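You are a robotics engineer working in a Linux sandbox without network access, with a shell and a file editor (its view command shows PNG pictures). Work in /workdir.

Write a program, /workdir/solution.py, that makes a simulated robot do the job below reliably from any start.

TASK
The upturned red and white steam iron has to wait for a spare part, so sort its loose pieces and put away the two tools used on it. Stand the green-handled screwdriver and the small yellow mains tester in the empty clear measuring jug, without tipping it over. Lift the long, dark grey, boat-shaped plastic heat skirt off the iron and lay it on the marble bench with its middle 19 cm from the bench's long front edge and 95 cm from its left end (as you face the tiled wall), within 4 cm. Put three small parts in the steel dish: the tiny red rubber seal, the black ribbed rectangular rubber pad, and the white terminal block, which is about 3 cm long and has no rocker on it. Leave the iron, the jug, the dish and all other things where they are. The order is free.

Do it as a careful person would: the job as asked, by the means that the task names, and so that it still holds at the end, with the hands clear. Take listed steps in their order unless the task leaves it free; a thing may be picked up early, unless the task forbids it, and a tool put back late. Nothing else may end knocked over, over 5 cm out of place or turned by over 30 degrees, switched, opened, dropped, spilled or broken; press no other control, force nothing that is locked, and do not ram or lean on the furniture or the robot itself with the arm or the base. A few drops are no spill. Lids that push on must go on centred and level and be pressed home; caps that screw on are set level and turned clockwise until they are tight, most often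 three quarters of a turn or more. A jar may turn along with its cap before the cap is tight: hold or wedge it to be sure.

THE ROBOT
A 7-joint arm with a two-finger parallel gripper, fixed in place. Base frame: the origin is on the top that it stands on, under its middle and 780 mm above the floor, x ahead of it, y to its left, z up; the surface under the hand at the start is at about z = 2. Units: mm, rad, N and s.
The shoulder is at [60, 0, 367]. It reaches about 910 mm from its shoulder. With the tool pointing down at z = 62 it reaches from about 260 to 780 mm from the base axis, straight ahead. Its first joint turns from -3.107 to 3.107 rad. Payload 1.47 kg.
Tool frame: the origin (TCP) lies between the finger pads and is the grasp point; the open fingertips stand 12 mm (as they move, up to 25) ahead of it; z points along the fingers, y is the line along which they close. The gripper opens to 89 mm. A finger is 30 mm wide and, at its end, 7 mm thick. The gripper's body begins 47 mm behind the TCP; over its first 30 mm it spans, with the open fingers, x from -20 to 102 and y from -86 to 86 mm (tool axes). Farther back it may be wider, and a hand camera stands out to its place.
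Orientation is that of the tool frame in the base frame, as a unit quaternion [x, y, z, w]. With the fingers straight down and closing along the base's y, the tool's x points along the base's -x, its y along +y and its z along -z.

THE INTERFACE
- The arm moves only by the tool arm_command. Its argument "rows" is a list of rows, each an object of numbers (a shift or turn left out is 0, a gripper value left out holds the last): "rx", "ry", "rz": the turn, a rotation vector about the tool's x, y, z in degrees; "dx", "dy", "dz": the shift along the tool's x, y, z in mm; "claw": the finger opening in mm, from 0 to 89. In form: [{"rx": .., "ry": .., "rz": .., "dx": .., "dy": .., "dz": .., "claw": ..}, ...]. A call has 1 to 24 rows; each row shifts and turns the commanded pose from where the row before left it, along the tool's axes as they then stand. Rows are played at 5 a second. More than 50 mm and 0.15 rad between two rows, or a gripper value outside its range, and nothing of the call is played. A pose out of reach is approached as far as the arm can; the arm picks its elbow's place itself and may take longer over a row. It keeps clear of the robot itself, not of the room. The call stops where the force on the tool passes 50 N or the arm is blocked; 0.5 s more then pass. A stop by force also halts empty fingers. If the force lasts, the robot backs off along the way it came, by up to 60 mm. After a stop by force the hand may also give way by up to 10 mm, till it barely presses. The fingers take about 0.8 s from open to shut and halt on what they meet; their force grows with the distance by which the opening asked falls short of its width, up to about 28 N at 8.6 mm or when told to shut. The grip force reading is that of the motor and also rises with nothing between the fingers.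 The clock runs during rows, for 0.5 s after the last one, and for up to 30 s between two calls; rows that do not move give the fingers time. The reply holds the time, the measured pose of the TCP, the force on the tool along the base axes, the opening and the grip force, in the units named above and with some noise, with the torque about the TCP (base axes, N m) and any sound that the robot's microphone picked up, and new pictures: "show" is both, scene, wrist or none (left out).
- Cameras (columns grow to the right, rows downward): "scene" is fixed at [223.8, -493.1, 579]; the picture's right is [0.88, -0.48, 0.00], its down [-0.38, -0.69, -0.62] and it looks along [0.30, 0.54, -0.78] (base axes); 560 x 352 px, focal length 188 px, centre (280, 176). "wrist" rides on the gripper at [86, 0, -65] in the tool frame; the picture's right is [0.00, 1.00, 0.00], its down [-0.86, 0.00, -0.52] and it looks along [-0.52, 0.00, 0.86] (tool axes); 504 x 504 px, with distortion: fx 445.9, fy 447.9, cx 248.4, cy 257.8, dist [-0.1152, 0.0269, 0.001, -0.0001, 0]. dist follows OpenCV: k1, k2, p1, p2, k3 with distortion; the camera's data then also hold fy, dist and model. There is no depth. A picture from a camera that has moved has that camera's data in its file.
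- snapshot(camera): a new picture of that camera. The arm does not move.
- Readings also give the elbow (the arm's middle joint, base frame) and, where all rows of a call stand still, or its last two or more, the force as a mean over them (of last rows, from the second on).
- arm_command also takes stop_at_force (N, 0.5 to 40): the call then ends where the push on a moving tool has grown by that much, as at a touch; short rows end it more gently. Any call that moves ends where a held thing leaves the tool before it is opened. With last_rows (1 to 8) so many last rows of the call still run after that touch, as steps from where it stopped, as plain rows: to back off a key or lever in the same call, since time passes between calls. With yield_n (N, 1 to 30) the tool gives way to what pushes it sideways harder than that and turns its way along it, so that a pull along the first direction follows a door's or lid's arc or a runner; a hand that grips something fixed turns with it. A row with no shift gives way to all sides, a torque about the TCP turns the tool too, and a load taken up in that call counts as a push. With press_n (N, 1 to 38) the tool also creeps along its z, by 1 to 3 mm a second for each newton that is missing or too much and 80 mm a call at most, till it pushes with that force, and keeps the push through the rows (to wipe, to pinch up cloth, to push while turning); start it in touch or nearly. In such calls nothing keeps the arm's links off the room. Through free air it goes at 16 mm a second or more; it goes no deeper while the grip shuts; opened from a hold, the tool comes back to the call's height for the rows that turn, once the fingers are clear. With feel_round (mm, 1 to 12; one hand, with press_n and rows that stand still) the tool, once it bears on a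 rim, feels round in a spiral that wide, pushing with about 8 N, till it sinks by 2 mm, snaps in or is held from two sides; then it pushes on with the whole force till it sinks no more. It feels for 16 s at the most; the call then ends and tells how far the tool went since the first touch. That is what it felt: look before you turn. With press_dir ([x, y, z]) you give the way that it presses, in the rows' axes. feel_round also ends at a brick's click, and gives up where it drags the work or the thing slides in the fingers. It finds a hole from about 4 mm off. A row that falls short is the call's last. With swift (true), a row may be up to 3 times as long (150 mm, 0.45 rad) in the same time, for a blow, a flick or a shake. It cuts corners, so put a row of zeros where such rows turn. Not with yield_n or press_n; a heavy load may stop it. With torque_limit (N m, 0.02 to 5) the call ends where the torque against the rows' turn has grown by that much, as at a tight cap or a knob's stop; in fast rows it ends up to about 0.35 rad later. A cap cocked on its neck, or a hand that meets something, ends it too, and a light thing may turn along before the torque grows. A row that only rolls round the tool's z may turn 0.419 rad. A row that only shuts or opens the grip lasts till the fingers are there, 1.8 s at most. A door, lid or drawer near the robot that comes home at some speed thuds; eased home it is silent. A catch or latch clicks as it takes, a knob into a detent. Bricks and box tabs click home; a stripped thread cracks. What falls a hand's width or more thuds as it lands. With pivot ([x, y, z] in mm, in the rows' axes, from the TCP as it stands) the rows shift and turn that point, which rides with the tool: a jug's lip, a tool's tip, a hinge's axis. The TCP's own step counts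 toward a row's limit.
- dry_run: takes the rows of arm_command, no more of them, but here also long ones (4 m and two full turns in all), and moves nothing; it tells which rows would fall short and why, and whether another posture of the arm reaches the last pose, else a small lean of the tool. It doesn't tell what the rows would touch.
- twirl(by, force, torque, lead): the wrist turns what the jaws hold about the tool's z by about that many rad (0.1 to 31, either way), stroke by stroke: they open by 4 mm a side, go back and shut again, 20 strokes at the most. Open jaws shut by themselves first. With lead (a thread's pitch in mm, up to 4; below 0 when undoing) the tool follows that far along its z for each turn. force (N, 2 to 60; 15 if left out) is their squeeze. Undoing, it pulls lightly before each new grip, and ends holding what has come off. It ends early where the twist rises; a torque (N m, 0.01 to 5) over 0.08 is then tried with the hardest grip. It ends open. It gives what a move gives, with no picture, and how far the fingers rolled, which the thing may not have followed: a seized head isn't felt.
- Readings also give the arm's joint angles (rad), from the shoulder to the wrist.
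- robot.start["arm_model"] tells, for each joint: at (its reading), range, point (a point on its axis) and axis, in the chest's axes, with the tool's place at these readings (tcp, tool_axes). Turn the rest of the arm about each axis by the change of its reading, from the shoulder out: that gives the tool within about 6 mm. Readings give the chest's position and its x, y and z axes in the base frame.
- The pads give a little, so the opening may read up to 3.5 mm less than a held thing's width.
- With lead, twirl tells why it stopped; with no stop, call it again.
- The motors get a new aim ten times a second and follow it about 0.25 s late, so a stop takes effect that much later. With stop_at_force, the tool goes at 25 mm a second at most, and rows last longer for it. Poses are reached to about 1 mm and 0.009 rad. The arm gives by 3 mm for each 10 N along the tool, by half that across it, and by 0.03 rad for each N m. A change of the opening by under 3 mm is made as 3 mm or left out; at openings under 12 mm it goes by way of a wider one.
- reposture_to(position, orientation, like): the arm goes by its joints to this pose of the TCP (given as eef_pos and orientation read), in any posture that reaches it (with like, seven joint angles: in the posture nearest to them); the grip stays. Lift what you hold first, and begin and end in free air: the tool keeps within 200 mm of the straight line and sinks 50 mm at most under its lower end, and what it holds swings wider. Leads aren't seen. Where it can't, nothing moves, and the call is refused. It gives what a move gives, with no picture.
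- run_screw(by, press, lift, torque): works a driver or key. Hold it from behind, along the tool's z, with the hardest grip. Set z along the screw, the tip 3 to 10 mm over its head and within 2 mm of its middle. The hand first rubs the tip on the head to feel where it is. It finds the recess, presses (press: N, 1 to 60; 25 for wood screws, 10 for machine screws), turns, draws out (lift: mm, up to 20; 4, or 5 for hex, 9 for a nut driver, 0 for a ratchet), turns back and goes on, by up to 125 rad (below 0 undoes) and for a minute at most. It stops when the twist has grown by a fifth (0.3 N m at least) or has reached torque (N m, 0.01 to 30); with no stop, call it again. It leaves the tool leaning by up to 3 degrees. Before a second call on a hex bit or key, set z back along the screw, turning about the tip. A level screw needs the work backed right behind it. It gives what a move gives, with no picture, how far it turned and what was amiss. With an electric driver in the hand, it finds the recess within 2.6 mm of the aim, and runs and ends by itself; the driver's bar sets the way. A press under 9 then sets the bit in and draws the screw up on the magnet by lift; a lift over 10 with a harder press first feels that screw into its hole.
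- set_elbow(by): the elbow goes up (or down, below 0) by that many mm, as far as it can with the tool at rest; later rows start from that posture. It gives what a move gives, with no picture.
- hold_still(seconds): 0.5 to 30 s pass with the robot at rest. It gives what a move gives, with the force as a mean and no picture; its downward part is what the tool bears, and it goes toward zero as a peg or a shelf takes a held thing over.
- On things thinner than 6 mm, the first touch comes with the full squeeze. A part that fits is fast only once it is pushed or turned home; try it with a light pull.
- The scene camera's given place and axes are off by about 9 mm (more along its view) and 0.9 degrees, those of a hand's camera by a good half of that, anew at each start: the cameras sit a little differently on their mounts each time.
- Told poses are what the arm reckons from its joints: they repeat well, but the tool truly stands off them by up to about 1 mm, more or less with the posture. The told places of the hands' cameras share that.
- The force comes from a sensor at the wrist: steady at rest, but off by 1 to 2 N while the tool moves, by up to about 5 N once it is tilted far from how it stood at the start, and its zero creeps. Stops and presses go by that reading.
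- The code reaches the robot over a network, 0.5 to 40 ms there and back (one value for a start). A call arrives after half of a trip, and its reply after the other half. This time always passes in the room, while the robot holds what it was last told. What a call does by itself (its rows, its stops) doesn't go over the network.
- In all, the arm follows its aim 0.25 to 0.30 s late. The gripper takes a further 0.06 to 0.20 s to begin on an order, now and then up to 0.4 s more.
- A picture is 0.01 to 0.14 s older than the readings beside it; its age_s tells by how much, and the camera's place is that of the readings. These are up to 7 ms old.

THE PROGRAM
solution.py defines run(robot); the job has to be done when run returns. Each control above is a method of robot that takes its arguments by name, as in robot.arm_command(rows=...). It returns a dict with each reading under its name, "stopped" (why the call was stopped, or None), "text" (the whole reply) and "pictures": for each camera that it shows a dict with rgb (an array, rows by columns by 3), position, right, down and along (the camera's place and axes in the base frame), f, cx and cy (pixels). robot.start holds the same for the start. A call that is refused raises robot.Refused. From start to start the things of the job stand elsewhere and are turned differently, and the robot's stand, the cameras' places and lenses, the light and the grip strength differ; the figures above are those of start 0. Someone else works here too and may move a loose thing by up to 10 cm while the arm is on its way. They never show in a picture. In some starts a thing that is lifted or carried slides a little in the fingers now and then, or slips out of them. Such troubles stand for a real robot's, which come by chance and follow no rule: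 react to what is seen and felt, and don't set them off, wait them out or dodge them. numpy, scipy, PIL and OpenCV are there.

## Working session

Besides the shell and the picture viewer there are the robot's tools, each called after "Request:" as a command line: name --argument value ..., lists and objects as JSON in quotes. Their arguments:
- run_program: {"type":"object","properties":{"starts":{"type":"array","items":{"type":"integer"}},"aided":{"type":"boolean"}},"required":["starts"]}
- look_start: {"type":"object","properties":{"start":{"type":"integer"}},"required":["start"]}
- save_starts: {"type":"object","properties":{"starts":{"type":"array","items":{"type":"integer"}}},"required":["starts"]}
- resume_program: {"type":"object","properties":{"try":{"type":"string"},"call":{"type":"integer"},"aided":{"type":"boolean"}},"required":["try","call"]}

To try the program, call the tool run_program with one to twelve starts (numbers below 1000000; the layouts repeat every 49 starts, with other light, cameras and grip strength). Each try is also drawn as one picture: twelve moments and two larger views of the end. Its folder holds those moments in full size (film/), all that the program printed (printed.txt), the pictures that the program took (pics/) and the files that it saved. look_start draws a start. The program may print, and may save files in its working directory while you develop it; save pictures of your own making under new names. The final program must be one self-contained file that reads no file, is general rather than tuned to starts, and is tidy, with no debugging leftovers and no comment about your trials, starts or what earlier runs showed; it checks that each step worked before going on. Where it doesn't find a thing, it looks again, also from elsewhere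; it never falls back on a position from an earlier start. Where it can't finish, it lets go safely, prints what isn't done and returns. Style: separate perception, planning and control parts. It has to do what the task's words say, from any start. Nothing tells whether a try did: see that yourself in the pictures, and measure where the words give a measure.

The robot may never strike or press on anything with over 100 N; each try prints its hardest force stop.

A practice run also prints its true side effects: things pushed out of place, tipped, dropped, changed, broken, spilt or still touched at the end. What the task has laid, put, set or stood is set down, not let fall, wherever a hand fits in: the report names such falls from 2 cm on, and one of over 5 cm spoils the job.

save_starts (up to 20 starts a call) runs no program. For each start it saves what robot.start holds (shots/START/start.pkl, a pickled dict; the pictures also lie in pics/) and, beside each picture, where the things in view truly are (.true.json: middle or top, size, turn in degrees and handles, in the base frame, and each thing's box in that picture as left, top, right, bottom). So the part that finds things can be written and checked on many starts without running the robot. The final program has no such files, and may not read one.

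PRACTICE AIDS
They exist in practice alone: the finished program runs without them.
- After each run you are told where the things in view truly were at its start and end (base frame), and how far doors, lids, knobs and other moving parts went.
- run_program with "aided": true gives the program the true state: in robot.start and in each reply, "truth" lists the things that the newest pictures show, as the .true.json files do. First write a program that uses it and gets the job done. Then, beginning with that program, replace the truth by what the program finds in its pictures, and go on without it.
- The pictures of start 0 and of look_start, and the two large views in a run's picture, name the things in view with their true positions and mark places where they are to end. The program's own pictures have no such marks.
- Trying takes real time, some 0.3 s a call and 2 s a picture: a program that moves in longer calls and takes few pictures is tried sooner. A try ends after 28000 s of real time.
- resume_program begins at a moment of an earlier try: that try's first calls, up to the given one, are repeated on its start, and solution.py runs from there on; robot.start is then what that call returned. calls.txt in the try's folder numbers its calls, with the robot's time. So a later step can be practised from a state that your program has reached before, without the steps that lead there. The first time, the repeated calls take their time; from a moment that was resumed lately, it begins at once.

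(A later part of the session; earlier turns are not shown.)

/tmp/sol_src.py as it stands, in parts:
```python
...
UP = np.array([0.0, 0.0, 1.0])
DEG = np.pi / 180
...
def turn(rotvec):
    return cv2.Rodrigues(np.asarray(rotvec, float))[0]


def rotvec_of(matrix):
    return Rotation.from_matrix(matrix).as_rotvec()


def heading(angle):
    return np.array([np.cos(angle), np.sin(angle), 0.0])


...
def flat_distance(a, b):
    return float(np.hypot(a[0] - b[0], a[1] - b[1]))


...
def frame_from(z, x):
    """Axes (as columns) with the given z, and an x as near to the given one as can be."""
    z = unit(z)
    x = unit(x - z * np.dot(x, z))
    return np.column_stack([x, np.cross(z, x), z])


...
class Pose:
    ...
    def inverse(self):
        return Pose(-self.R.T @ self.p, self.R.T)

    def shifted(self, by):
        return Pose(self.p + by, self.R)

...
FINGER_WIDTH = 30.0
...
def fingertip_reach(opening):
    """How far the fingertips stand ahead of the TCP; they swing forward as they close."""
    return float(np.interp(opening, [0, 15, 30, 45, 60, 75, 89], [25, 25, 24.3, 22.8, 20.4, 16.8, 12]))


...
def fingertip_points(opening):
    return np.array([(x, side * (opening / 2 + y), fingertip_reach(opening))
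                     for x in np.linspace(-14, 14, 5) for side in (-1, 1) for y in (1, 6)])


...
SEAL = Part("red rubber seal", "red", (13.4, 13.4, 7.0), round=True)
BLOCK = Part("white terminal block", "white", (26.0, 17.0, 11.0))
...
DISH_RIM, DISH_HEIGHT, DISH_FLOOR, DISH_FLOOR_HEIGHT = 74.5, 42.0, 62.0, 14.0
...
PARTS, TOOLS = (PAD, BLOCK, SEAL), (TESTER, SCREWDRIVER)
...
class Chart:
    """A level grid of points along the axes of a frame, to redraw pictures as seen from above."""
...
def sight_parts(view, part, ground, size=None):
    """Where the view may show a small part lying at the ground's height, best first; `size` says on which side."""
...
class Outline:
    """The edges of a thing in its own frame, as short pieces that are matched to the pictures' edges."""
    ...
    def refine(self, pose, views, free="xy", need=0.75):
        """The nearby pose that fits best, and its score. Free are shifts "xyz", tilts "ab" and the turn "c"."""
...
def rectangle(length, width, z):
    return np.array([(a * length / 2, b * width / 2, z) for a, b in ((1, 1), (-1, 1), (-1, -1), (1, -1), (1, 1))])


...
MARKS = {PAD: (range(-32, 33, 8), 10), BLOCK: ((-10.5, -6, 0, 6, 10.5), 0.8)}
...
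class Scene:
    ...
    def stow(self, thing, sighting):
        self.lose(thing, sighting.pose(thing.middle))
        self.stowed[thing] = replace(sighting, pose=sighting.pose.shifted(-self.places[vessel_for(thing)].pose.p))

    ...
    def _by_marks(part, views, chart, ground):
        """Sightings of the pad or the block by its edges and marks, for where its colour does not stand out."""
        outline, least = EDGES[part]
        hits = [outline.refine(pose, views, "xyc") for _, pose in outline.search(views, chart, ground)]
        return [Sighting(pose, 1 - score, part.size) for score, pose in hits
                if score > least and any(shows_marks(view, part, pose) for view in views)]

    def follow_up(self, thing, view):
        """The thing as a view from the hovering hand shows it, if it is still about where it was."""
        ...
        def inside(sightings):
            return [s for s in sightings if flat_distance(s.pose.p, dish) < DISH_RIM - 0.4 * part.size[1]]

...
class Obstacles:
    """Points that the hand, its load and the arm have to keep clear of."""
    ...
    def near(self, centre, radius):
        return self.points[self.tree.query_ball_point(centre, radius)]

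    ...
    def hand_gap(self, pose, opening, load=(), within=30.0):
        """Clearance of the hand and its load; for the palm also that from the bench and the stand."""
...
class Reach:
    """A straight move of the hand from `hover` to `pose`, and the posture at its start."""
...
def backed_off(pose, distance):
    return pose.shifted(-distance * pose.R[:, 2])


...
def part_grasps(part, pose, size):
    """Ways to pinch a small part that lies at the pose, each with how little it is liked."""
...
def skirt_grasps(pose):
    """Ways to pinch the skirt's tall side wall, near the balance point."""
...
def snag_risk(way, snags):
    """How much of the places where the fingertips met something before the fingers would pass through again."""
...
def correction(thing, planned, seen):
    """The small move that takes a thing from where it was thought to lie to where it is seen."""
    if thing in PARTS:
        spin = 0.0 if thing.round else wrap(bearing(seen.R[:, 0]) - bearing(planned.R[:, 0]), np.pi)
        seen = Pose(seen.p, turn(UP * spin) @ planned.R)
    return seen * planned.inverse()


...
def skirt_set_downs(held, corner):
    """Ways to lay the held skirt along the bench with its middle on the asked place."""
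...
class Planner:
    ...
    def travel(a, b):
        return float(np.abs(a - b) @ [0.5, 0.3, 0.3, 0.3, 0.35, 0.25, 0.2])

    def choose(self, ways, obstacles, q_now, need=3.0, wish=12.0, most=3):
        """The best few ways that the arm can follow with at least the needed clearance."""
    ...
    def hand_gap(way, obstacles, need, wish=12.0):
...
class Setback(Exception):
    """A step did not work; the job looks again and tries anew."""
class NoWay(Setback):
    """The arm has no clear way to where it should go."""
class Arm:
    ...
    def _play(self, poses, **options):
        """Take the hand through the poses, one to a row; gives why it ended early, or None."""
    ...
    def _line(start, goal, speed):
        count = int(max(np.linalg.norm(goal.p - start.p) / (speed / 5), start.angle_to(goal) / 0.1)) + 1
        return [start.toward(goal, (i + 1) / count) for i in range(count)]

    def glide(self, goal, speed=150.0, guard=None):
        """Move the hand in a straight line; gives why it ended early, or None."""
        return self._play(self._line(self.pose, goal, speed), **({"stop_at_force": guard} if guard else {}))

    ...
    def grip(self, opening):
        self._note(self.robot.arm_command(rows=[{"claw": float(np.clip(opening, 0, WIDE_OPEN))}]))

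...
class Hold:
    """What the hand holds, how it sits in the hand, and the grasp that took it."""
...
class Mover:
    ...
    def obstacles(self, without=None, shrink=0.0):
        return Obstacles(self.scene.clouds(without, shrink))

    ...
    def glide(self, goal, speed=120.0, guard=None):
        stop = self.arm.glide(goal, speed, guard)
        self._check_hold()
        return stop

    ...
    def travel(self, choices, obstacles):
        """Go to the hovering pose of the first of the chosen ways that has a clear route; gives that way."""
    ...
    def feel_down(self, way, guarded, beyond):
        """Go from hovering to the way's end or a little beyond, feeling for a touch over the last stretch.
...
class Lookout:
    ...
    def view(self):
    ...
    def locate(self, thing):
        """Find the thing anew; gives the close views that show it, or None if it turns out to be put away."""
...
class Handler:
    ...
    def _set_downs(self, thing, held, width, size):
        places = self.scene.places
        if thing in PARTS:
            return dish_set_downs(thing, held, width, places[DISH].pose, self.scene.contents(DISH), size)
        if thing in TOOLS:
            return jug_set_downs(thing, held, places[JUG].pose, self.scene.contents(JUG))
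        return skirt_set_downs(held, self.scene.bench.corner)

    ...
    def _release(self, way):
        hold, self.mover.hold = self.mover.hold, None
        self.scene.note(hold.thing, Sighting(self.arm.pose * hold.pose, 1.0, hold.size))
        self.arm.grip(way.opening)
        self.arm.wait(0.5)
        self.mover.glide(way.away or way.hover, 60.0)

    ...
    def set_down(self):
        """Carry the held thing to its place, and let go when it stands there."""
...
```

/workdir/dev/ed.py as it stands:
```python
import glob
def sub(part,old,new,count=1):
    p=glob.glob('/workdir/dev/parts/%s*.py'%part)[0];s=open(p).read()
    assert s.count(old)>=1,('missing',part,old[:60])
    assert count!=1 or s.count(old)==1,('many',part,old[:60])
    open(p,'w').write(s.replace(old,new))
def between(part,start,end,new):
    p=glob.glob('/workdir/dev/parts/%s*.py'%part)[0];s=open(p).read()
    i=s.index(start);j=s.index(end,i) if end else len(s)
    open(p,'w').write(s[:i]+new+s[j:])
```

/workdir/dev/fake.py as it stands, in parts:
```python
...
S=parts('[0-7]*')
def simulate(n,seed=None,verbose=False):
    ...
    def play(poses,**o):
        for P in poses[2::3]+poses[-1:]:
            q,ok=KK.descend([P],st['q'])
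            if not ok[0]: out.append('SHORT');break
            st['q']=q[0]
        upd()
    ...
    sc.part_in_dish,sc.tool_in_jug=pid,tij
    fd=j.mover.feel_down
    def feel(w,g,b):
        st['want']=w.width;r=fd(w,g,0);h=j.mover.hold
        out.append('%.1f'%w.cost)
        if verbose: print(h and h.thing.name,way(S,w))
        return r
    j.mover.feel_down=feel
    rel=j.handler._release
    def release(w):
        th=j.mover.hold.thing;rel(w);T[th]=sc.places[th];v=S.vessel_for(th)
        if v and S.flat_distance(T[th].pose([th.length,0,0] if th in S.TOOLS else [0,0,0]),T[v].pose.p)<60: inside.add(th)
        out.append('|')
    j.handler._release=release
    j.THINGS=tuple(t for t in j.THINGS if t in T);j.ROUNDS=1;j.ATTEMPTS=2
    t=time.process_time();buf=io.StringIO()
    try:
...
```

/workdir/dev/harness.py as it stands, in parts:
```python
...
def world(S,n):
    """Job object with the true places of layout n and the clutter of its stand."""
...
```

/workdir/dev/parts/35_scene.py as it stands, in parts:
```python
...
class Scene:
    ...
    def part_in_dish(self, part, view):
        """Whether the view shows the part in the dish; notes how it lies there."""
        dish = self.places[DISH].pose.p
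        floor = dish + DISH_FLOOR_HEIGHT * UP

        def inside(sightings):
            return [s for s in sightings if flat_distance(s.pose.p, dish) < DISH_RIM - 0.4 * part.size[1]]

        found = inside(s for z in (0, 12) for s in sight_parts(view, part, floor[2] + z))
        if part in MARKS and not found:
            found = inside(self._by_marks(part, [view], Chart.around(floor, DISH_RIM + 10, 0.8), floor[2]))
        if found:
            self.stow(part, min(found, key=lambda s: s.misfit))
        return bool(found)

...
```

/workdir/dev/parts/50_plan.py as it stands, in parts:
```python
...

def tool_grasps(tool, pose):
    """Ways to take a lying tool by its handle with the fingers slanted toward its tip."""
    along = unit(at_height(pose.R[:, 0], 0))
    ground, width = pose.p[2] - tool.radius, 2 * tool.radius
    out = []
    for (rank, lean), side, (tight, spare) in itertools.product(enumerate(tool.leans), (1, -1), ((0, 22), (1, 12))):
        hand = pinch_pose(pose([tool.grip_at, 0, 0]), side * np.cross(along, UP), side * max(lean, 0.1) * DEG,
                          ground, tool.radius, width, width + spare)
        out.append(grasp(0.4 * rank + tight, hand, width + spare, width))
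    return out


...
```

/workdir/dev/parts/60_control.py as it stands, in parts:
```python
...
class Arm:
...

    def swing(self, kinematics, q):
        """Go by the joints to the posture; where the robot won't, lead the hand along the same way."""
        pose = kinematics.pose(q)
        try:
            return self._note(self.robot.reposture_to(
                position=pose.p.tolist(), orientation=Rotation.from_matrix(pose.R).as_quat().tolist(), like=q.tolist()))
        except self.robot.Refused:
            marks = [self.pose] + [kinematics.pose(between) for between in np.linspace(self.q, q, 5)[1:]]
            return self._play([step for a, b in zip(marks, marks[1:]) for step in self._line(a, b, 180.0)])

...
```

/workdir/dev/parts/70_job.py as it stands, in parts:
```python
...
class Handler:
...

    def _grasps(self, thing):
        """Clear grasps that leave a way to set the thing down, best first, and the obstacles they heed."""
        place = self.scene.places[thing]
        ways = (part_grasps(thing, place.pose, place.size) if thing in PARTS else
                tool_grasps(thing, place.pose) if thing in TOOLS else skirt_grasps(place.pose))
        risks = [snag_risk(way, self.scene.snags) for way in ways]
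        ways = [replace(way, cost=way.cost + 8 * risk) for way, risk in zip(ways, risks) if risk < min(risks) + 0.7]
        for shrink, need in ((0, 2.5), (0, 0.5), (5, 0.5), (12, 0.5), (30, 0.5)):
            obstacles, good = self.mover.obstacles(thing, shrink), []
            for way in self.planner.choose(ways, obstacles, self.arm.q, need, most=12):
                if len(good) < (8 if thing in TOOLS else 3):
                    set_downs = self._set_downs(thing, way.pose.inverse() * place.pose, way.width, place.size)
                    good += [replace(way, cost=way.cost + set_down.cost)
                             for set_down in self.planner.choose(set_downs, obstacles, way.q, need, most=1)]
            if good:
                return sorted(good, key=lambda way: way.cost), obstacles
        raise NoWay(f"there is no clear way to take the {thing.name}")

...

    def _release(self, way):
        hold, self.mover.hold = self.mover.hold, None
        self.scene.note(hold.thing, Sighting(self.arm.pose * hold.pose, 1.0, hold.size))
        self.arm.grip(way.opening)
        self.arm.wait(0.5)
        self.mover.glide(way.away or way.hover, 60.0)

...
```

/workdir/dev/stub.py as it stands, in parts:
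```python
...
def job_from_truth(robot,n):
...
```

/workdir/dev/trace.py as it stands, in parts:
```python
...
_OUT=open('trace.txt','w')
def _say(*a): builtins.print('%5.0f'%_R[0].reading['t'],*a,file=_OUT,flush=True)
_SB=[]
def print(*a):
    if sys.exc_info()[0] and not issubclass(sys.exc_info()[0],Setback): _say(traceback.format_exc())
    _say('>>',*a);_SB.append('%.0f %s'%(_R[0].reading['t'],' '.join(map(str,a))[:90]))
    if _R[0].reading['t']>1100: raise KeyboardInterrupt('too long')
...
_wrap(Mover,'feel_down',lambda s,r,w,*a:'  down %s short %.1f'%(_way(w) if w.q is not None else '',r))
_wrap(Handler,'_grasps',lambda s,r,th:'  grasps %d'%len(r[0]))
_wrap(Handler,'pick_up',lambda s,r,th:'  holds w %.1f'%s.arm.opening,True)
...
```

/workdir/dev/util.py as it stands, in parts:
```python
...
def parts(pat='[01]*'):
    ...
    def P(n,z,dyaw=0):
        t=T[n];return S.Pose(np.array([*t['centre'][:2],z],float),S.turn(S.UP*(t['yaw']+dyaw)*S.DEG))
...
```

View /workdir/view/a.png

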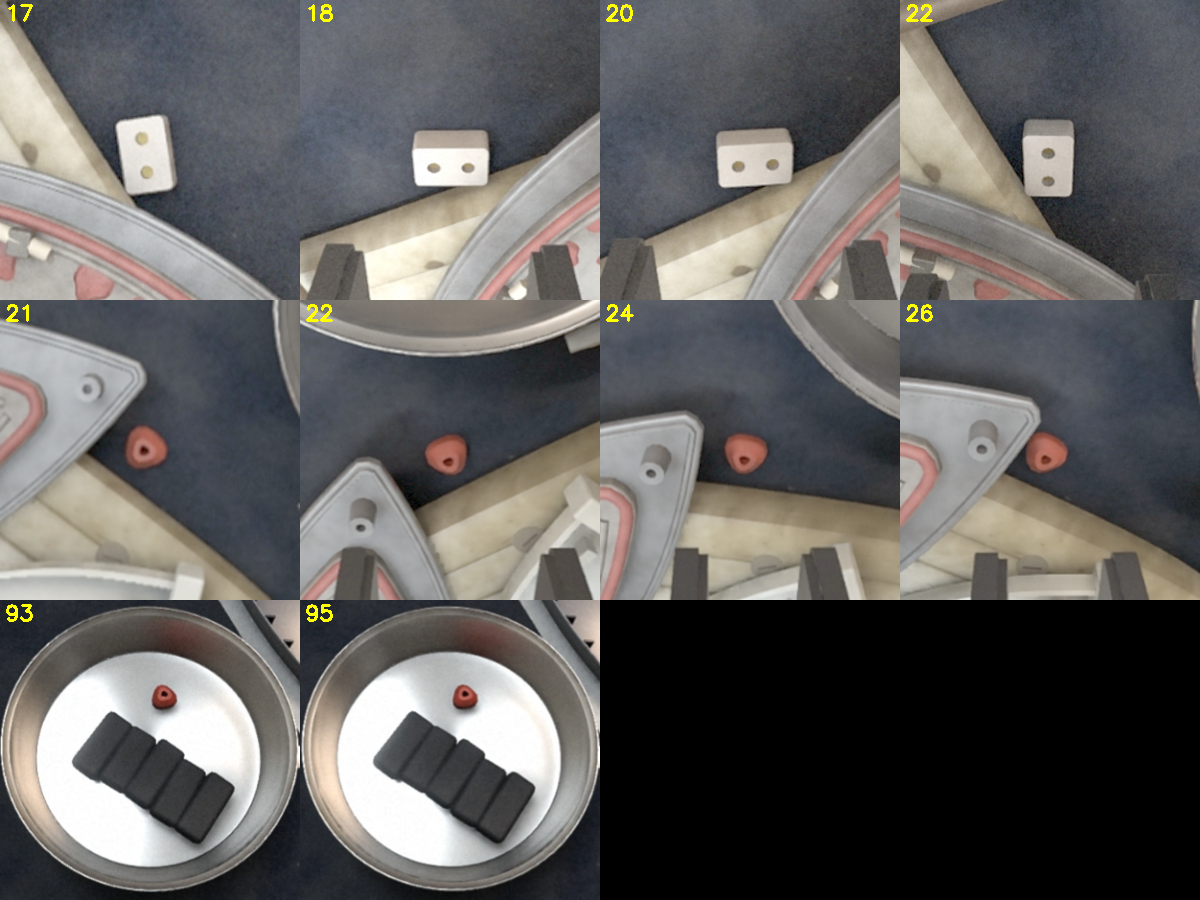

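```bash
cd /workdir/dev; cat stub.py; cat build.sh; cat > e8.py <<'EOF'

def run(robot):
    T={t['name']:t for t in robot.start['truth']}
    n=32 if T['red steam seal']['centre'][1]>-50 else 9
    j=job_from_truth(robot,n);sc=j.scene;m=j.mover;arm=m.arm
    th,name,out=(SEAL,'red steam seal',np.array([-.94,-.34,0])) if n==32 else (BLOCK,'terminal block',np.array([-.55,-.83,0]))
    p=sc.places[th].pose.p.copy()
    def where():
        r=robot.snapshot(camera='wrist');t={t['name']:t for t in r['truth']}.get(name)
        return t and (t['centre'],t['yaw'],t.get('tilt'))
    for force in (2,2,4):
        R=frame_from(-UP,out)
        pose=Pose(p+out*12+UP*(th.size[2]+25),R)
        way=Reach(0,pose,pose.shifted(60*UP),0.0)
        ob=Obstacles([])
        way=m.travel(m.planner.choose([way],ob,arm.q,need=-10),m.obstacles())
        arm.grip(0)
        print('before',where(),'short',m.feel_down(way,30,2),arm.reading['force'])
        here=arm.pose
        st=arm._play(arm._line(here,here.shifted(out*25),15.),press_n=force)
        print(st,arm.pose.p-here.p,arm.reading['force'])
        m.glide(arm.pose.shifted(60*UP));arm.grip(89)
        w=where();print('after',w)
        if w: p[:2]=w[0][:2]
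        out=turn(UP*.9*(1 if n==32 else -1))@out if force==2 else out
EOF
./build.sh "stub.py e8.py"
```

```text
def true_world(S,T):
    W={}
    def P(n,z,dyaw=0):
        t=T[n];return Pose(np.array([*t['centre'][:2],z],float),turn(UP*(t['yaw']+dyaw)*DEG))
    for n,k in (('red steam seal','seal'),('terminal block','block'),('black ribbed rubber pad','pad'),('steel parts dish','dish'),('iron heat skirt','skirt')):
        if n in T: W[k]=P(n,T[n]['foot_top_z'][0])
    j=P('measuring jug',2);W['jug']=Pose(j([-14,0,0]),j.R)
    t=P('yellow mains tester',8.7,-90);W['tester']=Pose(t([-65.5,0,0]),t.R)
    t=P('green screwdriver',16.5,-90);W['driver']=Pose(t([-115.5,0,0]),t.R)
    b=T['bench front strip'];b=Pose(np.array(b['top'],float),turn(UP*b['yaw']*DEG));W['bench']=Pose(b([-1050,-130,0]),b.R)
    return W
def true_obstacles(S,W,skip=()):
    c=[]
    if 'dish' not in skip:c.append(dish_points(W['dish']))
    c.append(jug_points(W['jug']))
    B=W['bench']
    c.append(B(box_points([box((750,1450),(505,900),(10,26)),box((795,835),(465,500),(10,60)),box((980,1060),(510,620),(26,44))],10)))
    if 'skirt' not in skip: c.append(W['skirt'](box_points([box((-140,140),(-70,70),(-120,26))],15)))
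    return Obstacles(c)

def job_from_truth(robot,n):
    import json
    T={}
    for c in ('scene','wrist'):
        for t in json.load(open(f'/workdir/shots/{n}/pics/000_{c}.true.json'))['things']: T.setdefault(t['name'],t)
    W=true_world(None,T);j=_J[0]=Job(robot);_R[0]=j.mover.arm;sc=j.scene
    c=W['bench'];nrm=c.R[:,1];b=Bench.__new__(Bench);edge=Pose(nrm*(c.p@nrm),c.R)
    global find_mat_start
    keep=find_mat_start;find_mat_start=lambda *a:edge.inverse()(c([630,0,0]))[0]
    sc.bench=Bench(edge,260,[]);find_mat_start=keep;sc.bench.corner=c
    sc.bumps.append(true_obstacles(None,W).points[-20000:][len(dish_points(W['dish']))+len(jug_points(W['jug'])):])
    for key,th in dict(dish=DISH,skirt=SKIRT,jug=JUG).items(): sc.note(th,Sighting(W[key],0.3))
    return j,W
#!/bin/bash
cd /workdir/dev
if [ "$1" = final ]; then cat parts/*.py > ../solution.py; else cat parts/*.py trace.py $1 > ../solution.py; fi
python3 -m pyflakes ../solution.py 2>/dev/null || python3 -c "import ast;ast.parse(open('/workdir/solution.py').read())"
wc -l ../solution.py
2223 ../solution.py
```

Request:
run_program --starts '[32,9]' --aided true

```text
start 32: the program crashed; ended at 0 s after 0 calls; force stops 0; side effects: none; picture: runs/019_start32/film.png
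truly, at the start (base frame, mm): green screwdriver middle [363.0, 90.0, 17.0], turned 45.0 degrees; measuring jug middle [579.0, -331.0, 75.0], turned -45.0 degrees; yellow mains tester middle [463.0, -209.0, 9.0], turned -45.0 degrees; iron heat skirt middle [648.0, 175.0, 161.0], turned 102.0 degrees; bench front strip top [323.0, -313.0, 0.0], turned -45.0 degrees; red steam seal middle [500.0, -9.0, 6.0], turned 107.0 degrees; steel parts dish middle [382.0, -56.0, 23.0], turned -45.0 degrees; black ribbed rubber pad middle [186.0, -264.0, 6.0], turned 172.0 degrees; terminal block middle [569.0, -152.0, 8.0], turned -61.0 degrees; bit case lid middle [480.0, 197.0, 39.0], turned to -0.0 degrees (shut 0.0, open 165.0); skirt's neutral contact middle [647.0, 83.0, 153.0], slid to -0.0 (shut 0.0, open 2.0); screwdriver bit case middle [472.0, 201.0, 30.0], turned -18.0 degrees; small screw middle [494.0, 135.0, 29.0], turned 165.0 degrees; large fibre router back antenna middle [596.0, 356.0, 90.0], turned to 17.7 degrees (shut 18.0, open 95.0); black cord clamp middle [542.0, 165.0, 29.0], turned -4.0 degrees; skirt's live contact middle [686.0, 92.0, 153.0], slid to -0.0 (shut 0.0, open 2.0)
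truly, at the end (base frame, mm): green screwdriver middle [363.0, 90.0, 17.0], turned 45.0 degrees; measuring jug middle [579.0, -331.0, 75.0], turned -45.0 degrees; yellow mains tester middle [463.0, -209.0, 9.0], turned -45.0 degrees; iron heat skirt middle [648.0, 175.0, 161.0], turned 102.0 degrees; bench front strip top [323.0, -313.0, 0.0], turned -45.0 degrees; red steam seal middle [500.0, -9.0, 6.0], turned 107.0 degrees; steel parts dish middle [382.0, -56.0, 23.0], turned -45.0 degrees; black ribbed rubber pad middle [186.0, -264.0, 6.0], turned 172.0 degrees; terminal block middle [569.0, -152.0, 8.0], turned -61.0 degrees; bit case lid middle [480.0, 197.0, 39.0], turned to -0.0 degrees (shut 0.0, open 165.0); skirt's neutral contact middle [647.0, 83.0, 153.0], slid to -0.0 (shut 0.0, open 2.0); screwdriver bit case middle [472.0, 201.0, 30.0], turned -18.0 degrees; small screw middle [494.0, 135.0, 29.0], turned 165.0 degrees; large fibre router back antenna middle [596.0, 356.0, 90.0], turned to 17.7 degrees (shut 18.0, open 95.0); black cord clamp middle [542.0, 165.0, 29.0], turned -4.0 degrees; skirt's live contact middle [686.0, 92.0, 153.0], slid to -0.0 (shut 0.0, open 2.0)
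truly, parts that move: bit case lid turns from 0 (shut) to 165 (open) degrees: -0 at the start, -0 to -0 on the way, -0 at the end; skirt's neutral contact slides from 0 (shut) to 2 (open) mm: -0 at the start, -0 to -0 on the way, -0 at the end; large fibre router back antenna turns from 18 (shut) to 95 (open) degrees: 17.7 at the start, 17.7 to 17.7 on the way, 17.7 at the end; skirt's live contact slides from 0 (shut) to 2 (open) mm: -0 at the start, -0 to -0 on the way, -0 at the end
Traceback (most recent call last):
  File "solution.py", line 2203, in run
    j=job_from_truth(robot,n);sc=j.scene;m=j.mover;arm=m.arm
                                 ^^^^^^^
AttributeError: 'tuple' object has no attribute 'scene'

start 9: the program crashed; ended at 0 s after 0 calls; force stops 0; side effects: none; picture: runs/019_start9/film.png
truly, at the start (base frame, mm): green screwdriver middle [363.0, 90.0, 17.0], turned 45.0 degrees; measuring jug middle [579.0, -331.0, 75.0], turned -45.0 degrees; yellow mains tester middle [463.0, -209.0, 9.0], turned -45.0 degrees; iron heat skirt middle [648.0, 175.0, 161.0], turned 102.0 degrees; bench front strip top [323.0, -313.0, 0.0], turned -45.0 degrees; red steam seal middle [480.0, -109.0, 6.0], turned 75.0 degrees; steel parts dish middle [382.0, -56.0, 23.0], turned -45.0 degrees; black ribbed rubber pad middle [528.0, -420.0, 6.0], turned 138.0 degrees; terminal block middle [594.0, -79.0, 8.0], turned 120.0 degrees; skirt's neutral contact middle [647.0, 83.0, 153.0], slid to -0.0 (shut 0.0, open 2.0); skirt's live contact middle [686.0, 92.0, 153.0], slid to -0.0 (shut 0.0, open 2.0)
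truly, at the end (base frame, mm): green screwdriver middle [363.0, 90.0, 17.0], turned 45.0 degrees; measuring jug middle [579.0, -331.0, 75.0], turned -45.0 degrees; yellow mains tester middle [463.0, -209.0, 9.0], turned -45.0 degrees; iron heat skirt middle [648.0, 175.0, 161.0], turned 102.0 degrees; bench front strip top [323.0, -313.0, 0.0], turned -45.0 degrees; red steam seal middle [480.0, -109.0, 6.0], turned 75.0 degrees; steel parts dish middle [382.0, -56.0, 23.0], turned -45.0 degrees; black ribbed rubber pad middle [528.0, -420.0, 6.0], turned 138.0 degrees; terminal block middle [594.0, -79.0, 8.0], turned 120.0 degrees; skirt's neutral contact middle [647.0, 83.0, 153.0], slid to -0.0 (shut 0.0, open 2.0); skirt's live contact middle [686.0, 92.0, 153.0], slid to -0.0 (shut 0.0, open 2.0)
truly, parts that move: skirt's neutral contact slides from 0 (shut) to 2 (open) mm: -0 at the start, -0 to -0 on the way, -0 at the end; skirt's live contact slides from 0 (shut) to 2 (open) mm: -0 at the start, -0 to -0 on the way, -0 at the end
Traceback (most recent call last):
  File "solution.py", line 2203, in run
    j=job_from_truth(robot,n);sc=j.scene;m=j.mover;arm=m.arm
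                                 ^^^^^^^
AttributeError: 'tuple' object has no attribute 'scene'
```

```bash
cd /workdir/dev; python3 - <<'EOF'
s=open('e8.py').read()
s=s.replace("j=job_from_truth(robot,n);","j,W=job_from_truth(robot,n);").replace("np.array([-.94,-.34,0])","np.array([-1.,0,0])").replace("np.array([-.55,-.83,0])","np.array([-.26,-.97,0])")
s=s.replace("p=sc.places[th].pose.p.copy()","p=W['seal' if n==32 else 'block'].p.copy()").replace("out*25","out*17")
s=s.replace("        out=turn(UP*.9*(1 if n==32 else -1))@out if force==2 else out\n","        out=np.array([-.5,-.86,0])\n")
s=s.replace("print(","builtins.print(")
open('e8.py','w').write(s)
EOF
./build.sh "stub.py e8.py"
```

```text
2223 ../solution.py
```

Request:
run_program --starts '[32,9]' --aided true

```text
start 32: the program ran to its end; ended at 46 s after 37 calls; force stops 0; side effects: none; picture: runs/020_start32/film.png
truly, at the start (base frame, mm): green screwdriver middle [363.0, 90.0, 17.0], turned 45.0 degrees; measuring jug middle [579.0, -331.0, 75.0], turned -45.0 degrees; yellow mains tester middle [463.0, -209.0, 9.0], turned -45.0 degrees; iron heat skirt middle [648.0, 175.0, 161.0], turned 102.0 degrees; bench front strip top [323.0, -313.0, 0.0], turned -45.0 degrees; red steam seal middle [500.0, -9.0, 6.0], turned 107.0 degrees; steel parts dish middle [382.0, -56.0, 23.0], turned -45.0 degrees; black ribbed rubber pad middle [186.0, -264.0, 6.0], turned 172.0 degrees; terminal block middle [569.0, -152.0, 8.0], turned -61.0 degrees; bit case lid middle [480.0, 197.0, 39.0], turned to -0.0 degrees (shut 0.0, open 165.0); skirt's neutral contact middle [647.0, 83.0, 153.0], slid to -0.0 (shut 0.0, open 2.0); screwdriver bit case middle [472.0, 201.0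, 30.0], turned -18.0 degrees; small screw middle [494.0, 135.0, 29.0], turned 165.0 degrees; large fibre router back antenna middle [596.0, 356.0, 90.0], turned to 17.7 degrees (shut 18.0, open 95.0); black cord clamp middle [542.0, 165.0, 29.0], turned -4.0 degrees; skirt's live contact middle [686.0, 92.0, 153.0], slid to -0.0 (shut 0.0, open 2.0)
truly, at the end (base frame, mm): green screwdriver middle [363.0, 90.0, 17.0], turned 45.0 degrees; measuring jug middle [579.0, -331.0, 75.0], turned -45.0 degrees; yellow mains tester middle [463.0, -209.0, 9.0], turned -45.0 degrees; iron heat skirt middle [648.0, 175.0, 161.0], turned 102.0 degrees; bench front strip top [323.0, -313.0, 0.0], turned -45.0 degrees; red steam seal middle [489.0, -21.0, 6.0], turned 111.0 degrees; steel parts dish middle [382.0, -56.0, 23.0], turned -45.0 degrees; black ribbed rubber pad middle [186.0, -264.0, 6.0], turned 172.0 degrees; terminal block middle [569.0, -152.0, 8.0], turned -61.0 degrees; iron heel cover middle [555.0, 70.0, 34.0], turned -67.0 degrees; iron soleplate middle [599.0, -16.0, 35.0], turned -167.0 degrees; small screw middle [494.0, 135.0, 29.0], turned 165.0 degrees; bit case lid middle [480.0, 197.0, 39.0], turned to -0.0 degrees (shut 0.0, open 165.0); screwdriver bit case middle [472.0, 201.0, 30.0], turned -18.0 degrees; steam iron housing middle [684.0, 166.0, 87.0], turned 111.0 degrees; braided iron cord middle [665.0, 179.0, 45.0]
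truly, parts that move: bit case lid turns from 0 (shut) to 165 (open) degrees: -0 at the start, -0 to -0 on the way, -0 at the end; skirt's neutral contact slides from 0 (shut) to 2 (open) mm: -0 at the start, -0 to -0 on the way, -0 at the end; large fibre router back antenna turns from 18 (shut) to 95 (open) degrees: 17.7 at the start, 17.7 to 17.7 on the way, 17.7 at the end; skirt's live contact slides from 0 (shut) to 2 (open) mm: -0 at the start, -0 to -0 on the way, -0 at the end; brass terminal screw turns from 0 (shut) to 1080 (open) degrees: 360 at the start, 360 to 360 on the way, 360 at the end; steel terminal screw turns from 0 (shut) to 1080 (open) degrees: 0 at the start, 0 to 0 on the way, 0 at the end
before ([500.0, -9.0, 6.0], 107.0, 0) short -0.8999999999999986 [-0.2, 0.0, 1.1]
None [-17.3   0.5   0.8] [-1.2, 0.4, 5.1]
after ([495.0, -9.0, 6.0], 108.0, 0)
before ([495.0, -9.0, 6.0], 108.0, 0) short -1.0 [-0.4, -0.1, 1.5]
None [ -8.4 -14.6   1.4] [0.4, 0.1, 2.7]
after ([492.0, -15.0, 6.0], 110.0, 0)
before ([492.0, -15.0, 6.0], 110.0, 0) short -1.0 [-1.3, 0.0, 3.1]
None [ -6.9 -13.4   0.6] [0.1, 2.1, 5.7]
after ([489.0, -21.0, 6.0], 111.0, 0)

start 9: the program ran to its end; ended at 36 s after 31 calls; force stops 0; side effects: none; picture: runs/020_start9/film.png
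truly, at the start (base frame, mm): green screwdriver middle [363.0, 90.0, 17.0], turned 45.0 degrees; measuring jug middle [579.0, -331.0, 75.0], turned -45.0 degrees; yellow mains tester middle [463.0, -209.0, 9.0], turned -45.0 degrees; iron heat skirt middle [648.0, 175.0, 161.0], turned 102.0 degrees; bench front strip top [323.0, -313.0, 0.0], turned -45.0 degrees; red steam seal middle [480.0, -109.0, 6.0], turned 75.0 degrees; steel parts dish middle [382.0, -56.0, 23.0], turned -45.0 degrees; black ribbed rubber pad middle [528.0, -420.0, 6.0], turned 138.0 degrees; terminal block middle [594.0, -79.0, 8.0], turned 120.0 degrees; skirt's neutral contact middle [647.0, 83.0, 153.0], slid to -0.0 (shut 0.0, open 2.0); skirt's live contact middle [686.0, 92.0, 153.0], slid to -0.0 (shut 0.0, open 2.0)
truly, at the end (base frame, mm): green screwdriver middle [363.0, 90.0, 17.0], turned 45.0 degrees; measuring jug middle [579.0, -331.0, 75.0], turned -45.0 degrees; yellow mains tester middle [463.0, -209.0, 9.0], turned -45.0 degrees; iron heat skirt middle [648.0, 175.0, 161.0], turned 102.0 degrees; bench front strip top [323.0, -313.0, 0.0], turned -45.0 degrees; red steam seal middle [480.0, -109.0, 6.0], turned 75.0 degrees; steel parts dish middle [382.0, -56.0, 23.0], turned -45.0 degrees; black ribbed rubber pad middle [528.0, -420.0, 6.0], turned 138.0 degrees; terminal block middle [582.0, -109.0, 8.0], turned 120.0 degrees; iron soleplate middle [599.0, -15.0, 35.0], turned -168.0 degrees; iron heel cover middle [555.0, 70.0, 34.0], turned -67.0 degrees; black rag middle [778.0, -246.0, 19.0], its own corners [[652.0, -140.0, 5.0], [821.0, -416.0, 5.0], [905.0, -331.0, 5.0], [750.0, -72.0, 29.0]], 56% lying open; long red screwdriver middle [723.0, -39.0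, 36.0], turned -42.0 degrees; pliers handle middle [839.0, -100.0, 32.0], turned to 0.0 degrees (shut 0.0, open 32.0); steam iron housing middle [684.0, 166.0, 87.0], turned 111.0 degrees; red pliers middle [858.0, -98.0, 33.0], turned 83.0 degrees
truly, parts that move: skirt's neutral contact slides from 0 (shut) to 2 (open) mm: -0 at the start, -0 to -0 on the way, -0 at the end; skirt's live contact slides from 0 (shut) to 2 (open) mm: -0 at the start, -0 to -0 on the way, -0 at the end; steel terminal screw turns from 0 (shut) to 1080 (open) degrees: 0 at the start, 0 to 0 on the way, 0 at the end; brass terminal screw turns from 0 (shut) to 1080 (open) degrees: 360 at the start, 360 to 360 on the way, 360 at the end; pliers handle turns from 0 (shut) to 32 (open) degrees: 0 at the start, 0 to 0 on the way, 0 at the end
before ([594.0, -79.0, 8.0], 120.0, 0) short -0.7999999999999972 [0.9, -0.3, 1.8]
None [ -5.5 -16.4   0. ] [0.4, 0.2, 0.7]
after ([593.0, -88.0, 8.0], 120.0, 0)
before ([593.0, -88.0, 8.0], 120.0, 0) short -0.7000000000000028 [-0.3, -0.1, 0.5]
None [ -8.9 -14.5  -0.2] [0.7, 1.2, 3.0]
after ([588.0, -98.0, 8.0], 120.0, 0)
before ([588.0, -98.0, 8.0], 120.0, 0) short -0.6000000000000014 [0.1, 0.4, 1.1]
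None [ -7.6 -13.3  -0.4] [0.9, 2.0, 5.5]
after ([582.0, -109.0, 8.0], 120.0, 0)
```

```bash
cd /workdir; grep -h -o -E "in dish #[0-9]+ [a-z]+: .*m[-0-9.]+" runs/01[78]*/trace.txt | awk '{print $4,$NF}' | sort | awk '{a[$1]=a[$1]" "$2} END{for(k in a) print k,a[k]}' | cut -c1-330; cd dev; python3 - <<'EOF'
from ed import *
sub('50_','''def tool_grasps(''','''def part_drags(part, pose, size, obstacles):
    """Ways to slide a cramped part into the open under the shut fingertips; it follows at about half their speed."""
    top, around = pose.p + size[2] * UP, obstacles.near(pose.p, 120)
    around = np.vstack([around[around[:, 2] < 50], top + 999])
    out = []
    for azimuth, beyond in itertools.product(np.arange(0, 360, 10) * DEG, (15, 11, 7, 3, size[1] / -2 + 6)):
        way, stroke = heading(azimuth), min(2 * beyond + size[1], 36)
        room = min(np.hypot(*(around - top - share * stroke * way).T[:2]).min() - share * 8 for share in (0.3, 0.6))
        for side in (1, -1):
            hand = Pose(top + (FINGER_WIDTH / 2 - beyond) * way + fingertip_reach(0) * UP, frame_from(-UP, side * way))
            out.append(Reach(max(0.0, 40 - room) / 3 + (15 - beyond) / 8, hand, backed_off(hand, 60), 0.0,
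                             away=hand.shifted(stroke * way)))
    return out


def tool_grasps(''')
sub('60_','''    def swing(self''','''    def rub(self, goal, force):
        """Move the hand slowly along a surface that it keeps pressing on."""
        return self._play(self._line(self.pose, goal, 15.0), press_n=force)

    def swing(self''')
between('70_','    def _grasps(self, thing):','    def _release(','''    def _wary(self, ways, most):
        """The ways that keep off the places where the fingertips have met something, as far as may be."""
        risks = [snag_risk(way, self.scene.snags) for way in ways]
        return [replace(way, cost=way.cost + 8 * risk) for way, risk in zip(ways, risks) if risk < most]

    def _grasps(self, thing, shrink, need, risk):
        """Clear grasps that leave a way to set the thing down, best first."""
        place, obstacles, good = self.scene.places[thing], self.mover.obstacles(thing, shrink), []
        ways = (part_grasps(thing, place.pose, place.size) if thing in PARTS else
                tool_grasps(thing, place.pose) if thing in TOOLS else skirt_grasps(place.pose))
        for way in self.planner.choose(self._wary(ways, risk), obstacles, self.arm.q, need, most=12):
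            if len(good) < (8 if thing in TOOLS else 3):
                set_downs = self._set_downs(thing, way.pose.inverse() * place.pose, way.width, place.size)
                good += [replace(way, cost=way.cost + set_down.cost) for set_down
                         in self.planner.choose(set_downs, obstacles, way.q, min(need, 2.5), most=1)]
        return sorted(good, key=lambda way: way.cost)

    def _come_down(self, thing, choices, shrink):
        """Bring the fingers to the thing in one of the chosen ways, as corrected by a last look from above it.

        Gives that way and the thing's pose.
        """
        mover, planned = self.mover, self.scene.places[thing].pose
        way = mover.travel(choices, mover.obstacles())
        self.arm.grip(way.opening or 40)
        seen = self.scene.follow_up(thing, self.lookout.view())
        if seen is None:
            raise Setback(f"the {thing.name} is no longer where it was")
        change = correction(thing, planned, seen.pose)
        way = replace(way, pose=change * way.pose, hover=change * way.hover, away=change * way.away)
        if (np.linalg.norm(rotvec_of(change.R)) > 20 * DEG
                or self.planner.hand_gap(way, mover.obstacles(thing, shrink), -2.0) < -2.0):
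            raise Setback(f"the {thing.name} has shifted")
        if not way.opening:
            self.arm.grip(0)
        if mover.feel_down(way, 48, 0) > 3.5:
            self.scene.snags.append(self.arm.pose(fingertip_points(way.opening)))
            self.scene.misses.append((thing, planned.p))
            mover.glide(way.hover)
            raise Setback(f"the fingers met something over the {thing.name}")
        return way, change * planned

    def _slide_out(self, part):
        """Slide a part toward more room, if there is a way to; tells whether there was."""
        place = self.scene.places[part]
        ways = self._wary(part_drags(part, place.pose, place.size, self.mover.obstacles(part)), 1.0)
        for shrink, need in ((0, 2.0), (4, 0.5)):
            choices = self.planner.choose(ways, self.mover.obstacles(part, shrink), self.arm.q, need)
            if choices:
                way, _ = self._come_down(part, choices, shrink)
                self.arm.rub(self.arm.pose.shifted(way.away.p - way.pose.p), 3.0)
                self.mover.glide(backed_off(self.arm.pose, 70))
                return True
        return False

    def _plan_grasp(self, thing):
        """The best grasps, and by how much the clutter was shrunk for them; a cramped part is first slid out."""
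        for _ in range(4):
            choices = self._grasps(thing, 0, 4.0, 0.3)
            if choices:
                return choices, 0
            if thing not in PARTS or not self._slide_out(thing):
                break
            if not self.lookout.locate(thing):
                raise Setback(f"the {thing.name} is no longer where it was")
        for shrink, risk in ((0, 0.7), (5, 0.7), (12, 1.5), (30, np.inf)):
            choices = self._grasps(thing, shrink, 0.5, risk)
            if choices:
                return choices, shrink
        raise NoWay(f"there is no clear way to take the {thing.name}")

    def pick_up(self, thing):
        way, pose = self._come_down(thing, *self._plan_grasp(thing))
        self.arm.grip(0)
        width = self.arm.opening
        if not max(2.0, way.width - 5.5) < width < way.width + 4:
            self.scene.misses.append((thing, pose.p))
            self.arm.grip(way.opening)
            self.mover.glide(way.hover)
            raise Setback(f"the fingers did not close on the {thing.name}, but to {width:.0f} mm")
        self.mover.hold = Hold(thing, self.arm.pose.inverse() * pose, self.scene.places.pop(thing).size, width, way)
        self.mover.glide(way.away, 70.0)

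''')
between('35_','        found = inside(s for z in (0, 12)','        if found:\n            self.stow(part','''        sure = 0.5 if part is BLOCK else 0.9     # the bright floor has patches of the block's colour
        found = inside(s for z in (0, 12) for s in sight_parts(view, part, floor[2] + z) if s.misfit < sure)
        if part in MARKS and not found:
            found = inside(self._by_marks(part, [view], Chart.around(floor, DISH_RIM + 10, 0.8), floor[2]))
        last = self.stowed.get(part)
        last = replace(last, pose=last.pose.shifted(dish)) if last else self.places.get(part)
        if last and inside([last]) and not part.round and not found:
            score, pose = Outline([rectangle(*last.size)], spacing=2.0).refine(last.pose, [view], "xyc")
            found = [replace(last, pose=pose)] * (score > 0.55)
''')
s=open('trace.py').read()
s=s.replace("lambda s,r,th:'  grasps %d'%len(r[0]))","lambda s,r,th,*a:'  grasps %d %s'%(len(r),a))\n_wrap(Handler,'_slide_out',lambda s,r,th:'  slid %s'%r)")
open('trace.py','w').write(s)
s=open('fake.py').read()
s=s.replace("    rel=j.handler._release","""    def rub(goal,f):
        th=min(S.PARTS,key=lambda t:S.flat_distance(T[t].pose.p,arm.pose.p) if t in T else 1e9)
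        T[th]=S.replace(T[th],pose=T[th].pose.shifted((goal.p-arm.pose.p)*.4));play([goal]);out.append('DRAG')
    arm.rub=rub
    rel=j.handler._release""")
open('fake.py','w').write(s)
EOF
export OMP_NUM_THREADS=1 OPENBLAS_NUM_THREADS=1; python3 fake.py 9 32 17 37 12 38 26 16 | cut -c1-220
```

```text
black:  m0.18 m0.19 m0.19 m0.19 m0.19 m0.19 m0.31 m0.33 m0.34 m0.34 m0.36 m0.36 m0.37 m0.40 m0.41 m0.42 m0.44 m0.46 m0.67 m0.86 m0.88
white:  m-0.07 m-0.07 m-0.07 m-0.09 m-0.09 m-0.11 m-0.12 m0.05 m0.07 m0.08 m0.10 m0.24 m0.30 m0.51 m0.70 m0.72 m0.78 m0.87 m0.90 m0.92 m0.98 m0.98
red:  m0.41 m0.42 m0.47 m0.47 m0.47 m0.48 m0.49 m0.50 m0.51 m0.52 m0.52 m0.52 m0.53 m0.53 m0.53 m0.54 m0.54
 9 B  5.8 1.8 | 5.2 DRAG 7.9 3.4 | 5.4 4.9 | 3.2 1.7 | 4.0 2.4 | 1.9 1.4 | moves 101 cpu 44  
32 B  1.5 0.7 | 1.9 1.5 | 10.7 DRAG 10.5 DRAG 6.6 0.7 | 3.9 1.7 | 4.0 2.4 | 1.9 1.4 | moves 109 cpu 59  
17 B  1.5 0.9 | 5.4 DRAG 5.0 1.8 | 3.7 1.9 | 3.2 1.7 | 4.0 2.4 | 1.9 1.4 | moves 99 cpu 46  
37 A  1.3 0.7 | 6.4 DRAG 6.6 1.8 | 2.6 3.4 | 5.3 3.9 | 5.8 2.9 | 1.4 0.9 | moves 91 cpu 31  
12 A  1.0 0.5 | 8.4 DRAG 8.7 DRAG 8.1 1.4 | 1.9 1.3 | 5.2 3.9 | 5.8 2.9 | 1.4 0.9 | moves 95 cpu 38  
38 B  2.8 2.3 | 7.6 DRAG 8.2 3.2 | 4.8 4.2 | 3.2 1.7 | 4.0 2.4 | 2.4 1.3 | moves 116 cpu 46  
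26 C  3.6 0.9 | 2.0 1.6 | 8.9 DRAG 1.5 0.4 | 3.2 1.6 | 5.9 2.4 | 1.4 0.9 | moves 84 cpu 35  
16 D  1.4 0.8 | 3.6 2.6 | 2.4 2.0 | 3.3 1.7 | 4.2 2.5 | 3.7 2.2 | moves 88 cpu 37  
```

```bash
cd /workdir; grep -n -E "skirt|corner|refused|posture" runs/017_start16/trace.txt | cut -c1-170; cd dev; cat > t22.py <<'EOF'
from harness import *
import sys
S=parts('[0-7]*')
j,k=world(S,16);sc=j.scene;P=j.mover.planner;K=j.mover.kinematics
for t in S.PARTS+S.TOOLS: sc.places.pop(t,None)
pl=sc.places[S.SKIRT];ob=j.mover.obstacles(S.SKIRT)
ways=S.skirt_grasps(pl.pose)
print(pl.pose.p,[round(P.hand_gap(w,ob,-9),1) for w in ways])
for w in P.choose(ways,ob,j.mover.arm.q,.5,most=12):
    sd=S.skirt_set_downs(w.pose.inverse()*pl.pose,sc.bench.corner)
    print(way(S,w),[int(P.hand_gap(s,ob,-99)) for s in sd],[ '%.1f'%s.cost for s in P.choose(sd,ob,w.q,.5,most=3)])
EOF
python3 t22.py | cut -c1-230 | head -8
```

```text
3:   26 leads heat skirt: (334 583 150) 148° m0.41 ERR (0 1) 
64:  281   !! off posture (-9 0 -29 125 1 65 38) want (-87 1 0 114 -55 113 129) 
65:  286 corner (-600 -117 0) goal (350 71 0) 
66:  292   !! off posture (-46 -1 28 116 -45 64 76) want (73 -1 -0 120 -35 29 31) 
67:  294   !! off posture (-26 2 42 114 -47 60 76) want (83 6 0 110 -50 50 75) 
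68:  300 sight heat skirt #42 x2: (334 582 149) 147° m0.16 ERR (-0 0) 
69:  300   skirt error 533 
70:  300 >> there is no clear way to take the heat skirt
71:  306 sight heat skirt #44 x2: (334 582 150) 147° m0.14 ERR (0 0) 
72:  306   skirt error 533 
73:  306 >> there is no clear way to take the heat skirt
74:  310 sight heat skirt #46 x2: (336 582 148) 147° m0.16 ERR (2 -0) 
75:  310   skirt error 532 
81:  351 sight heat skirt #49 x2: (350 56 -1) 179° m0.10 ERR (1 0) 
82:  351   skirt error 15 
[334. 582. 148.] [12.0, 12.0, 12.0, 12.0, 12.0, 12.0, 12.0, 12.0, 12.0, 12.0, 12.0, 12.0, 12.0, 12.0, 12.0, 12.0, 12.0, 12.0]
p[376. 624. 176.] z[   0.    0. -100.] x[-89.  45.   0.] c1.0 q[ 63.  56.  -0.  45.   0.  80. -90.] [-2, -3, 2, 0, 0, -3, 5, 0, 10, 4, 7, 0, 12, 9, 12, 8, 12, 8] ['3.2', '3.2', '3.3']
p[376. 624. 176.] z[   0.    0. -100.] x[ 89. -45.   0.] c1.3 q[63. 56. -0. 45.  0. 79. 90.] [-2, -3, 2, 0, 0, -3, 5, 0, 10, 4, 7, 0, 12, 9, 12, 8, 12, 8] ['2.8', '2.9', '3.2']
p[394. 614. 176.] z[   0.    0. -100.] x[-85.  52.   0.] c1.6 q[ 61.  55.  -0.  45.   0.  79. -87.] [-2, -3, 2, 4, 0, 4, 5, 0, 10, 11, 7, 9, 12, 9, 12, 12, 12, 12] ['2.5', '2.7', '2.8']
p[394. 614. 176.] z[   0.    0. -100.] x[ 85. -52.   0.] c1.9 q[61. 55. -0. 45.  0. 79. 93.] [-2, -3, 2, 4, 0, 4, 5, 0, 10, 11, 7, 9, 12, 9, 12, 12, 12, 12] ['2.2', '2.3', '2.4']
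p[357. 633. 176.] z[   0.    0. -100.] x[-91.  42.   0.] c2.2 q[ 65.  56.  -0.  45.   0.  80. -90.] [-2, -3, 2, -6, -4, -6, 5, 0, 10, -1, 0, -2, 12, 9, 12, 6, 7, 7] ['2.9', '3.0', '3.4']
p[378. 623. 178.] z[-12.   6. -99.] x[-88.  45.  14.] c2.4 q[ 59.  56.  -0.  44.   8.  81. -95.] [-2, -3, 2, 0, 0, -2, 5, 0, 10, 5, 7, 2, 12, 9, 12, 12, 12, 10] ['3.5', '3.8', '4.0']
p[373. 625. 178.] z[ 12.  -6. -99.] x[-88.  45. -14.] c2.5 q[ 67.  57.   0.  43.  -8.  81. -85.] [-2, -3, 2, -1, 0, -5, 5, 0, 10, 3, 7, 0, 12, 9, 12, 8, 10, 8] ['2.7', '3.5', '3.5']
```

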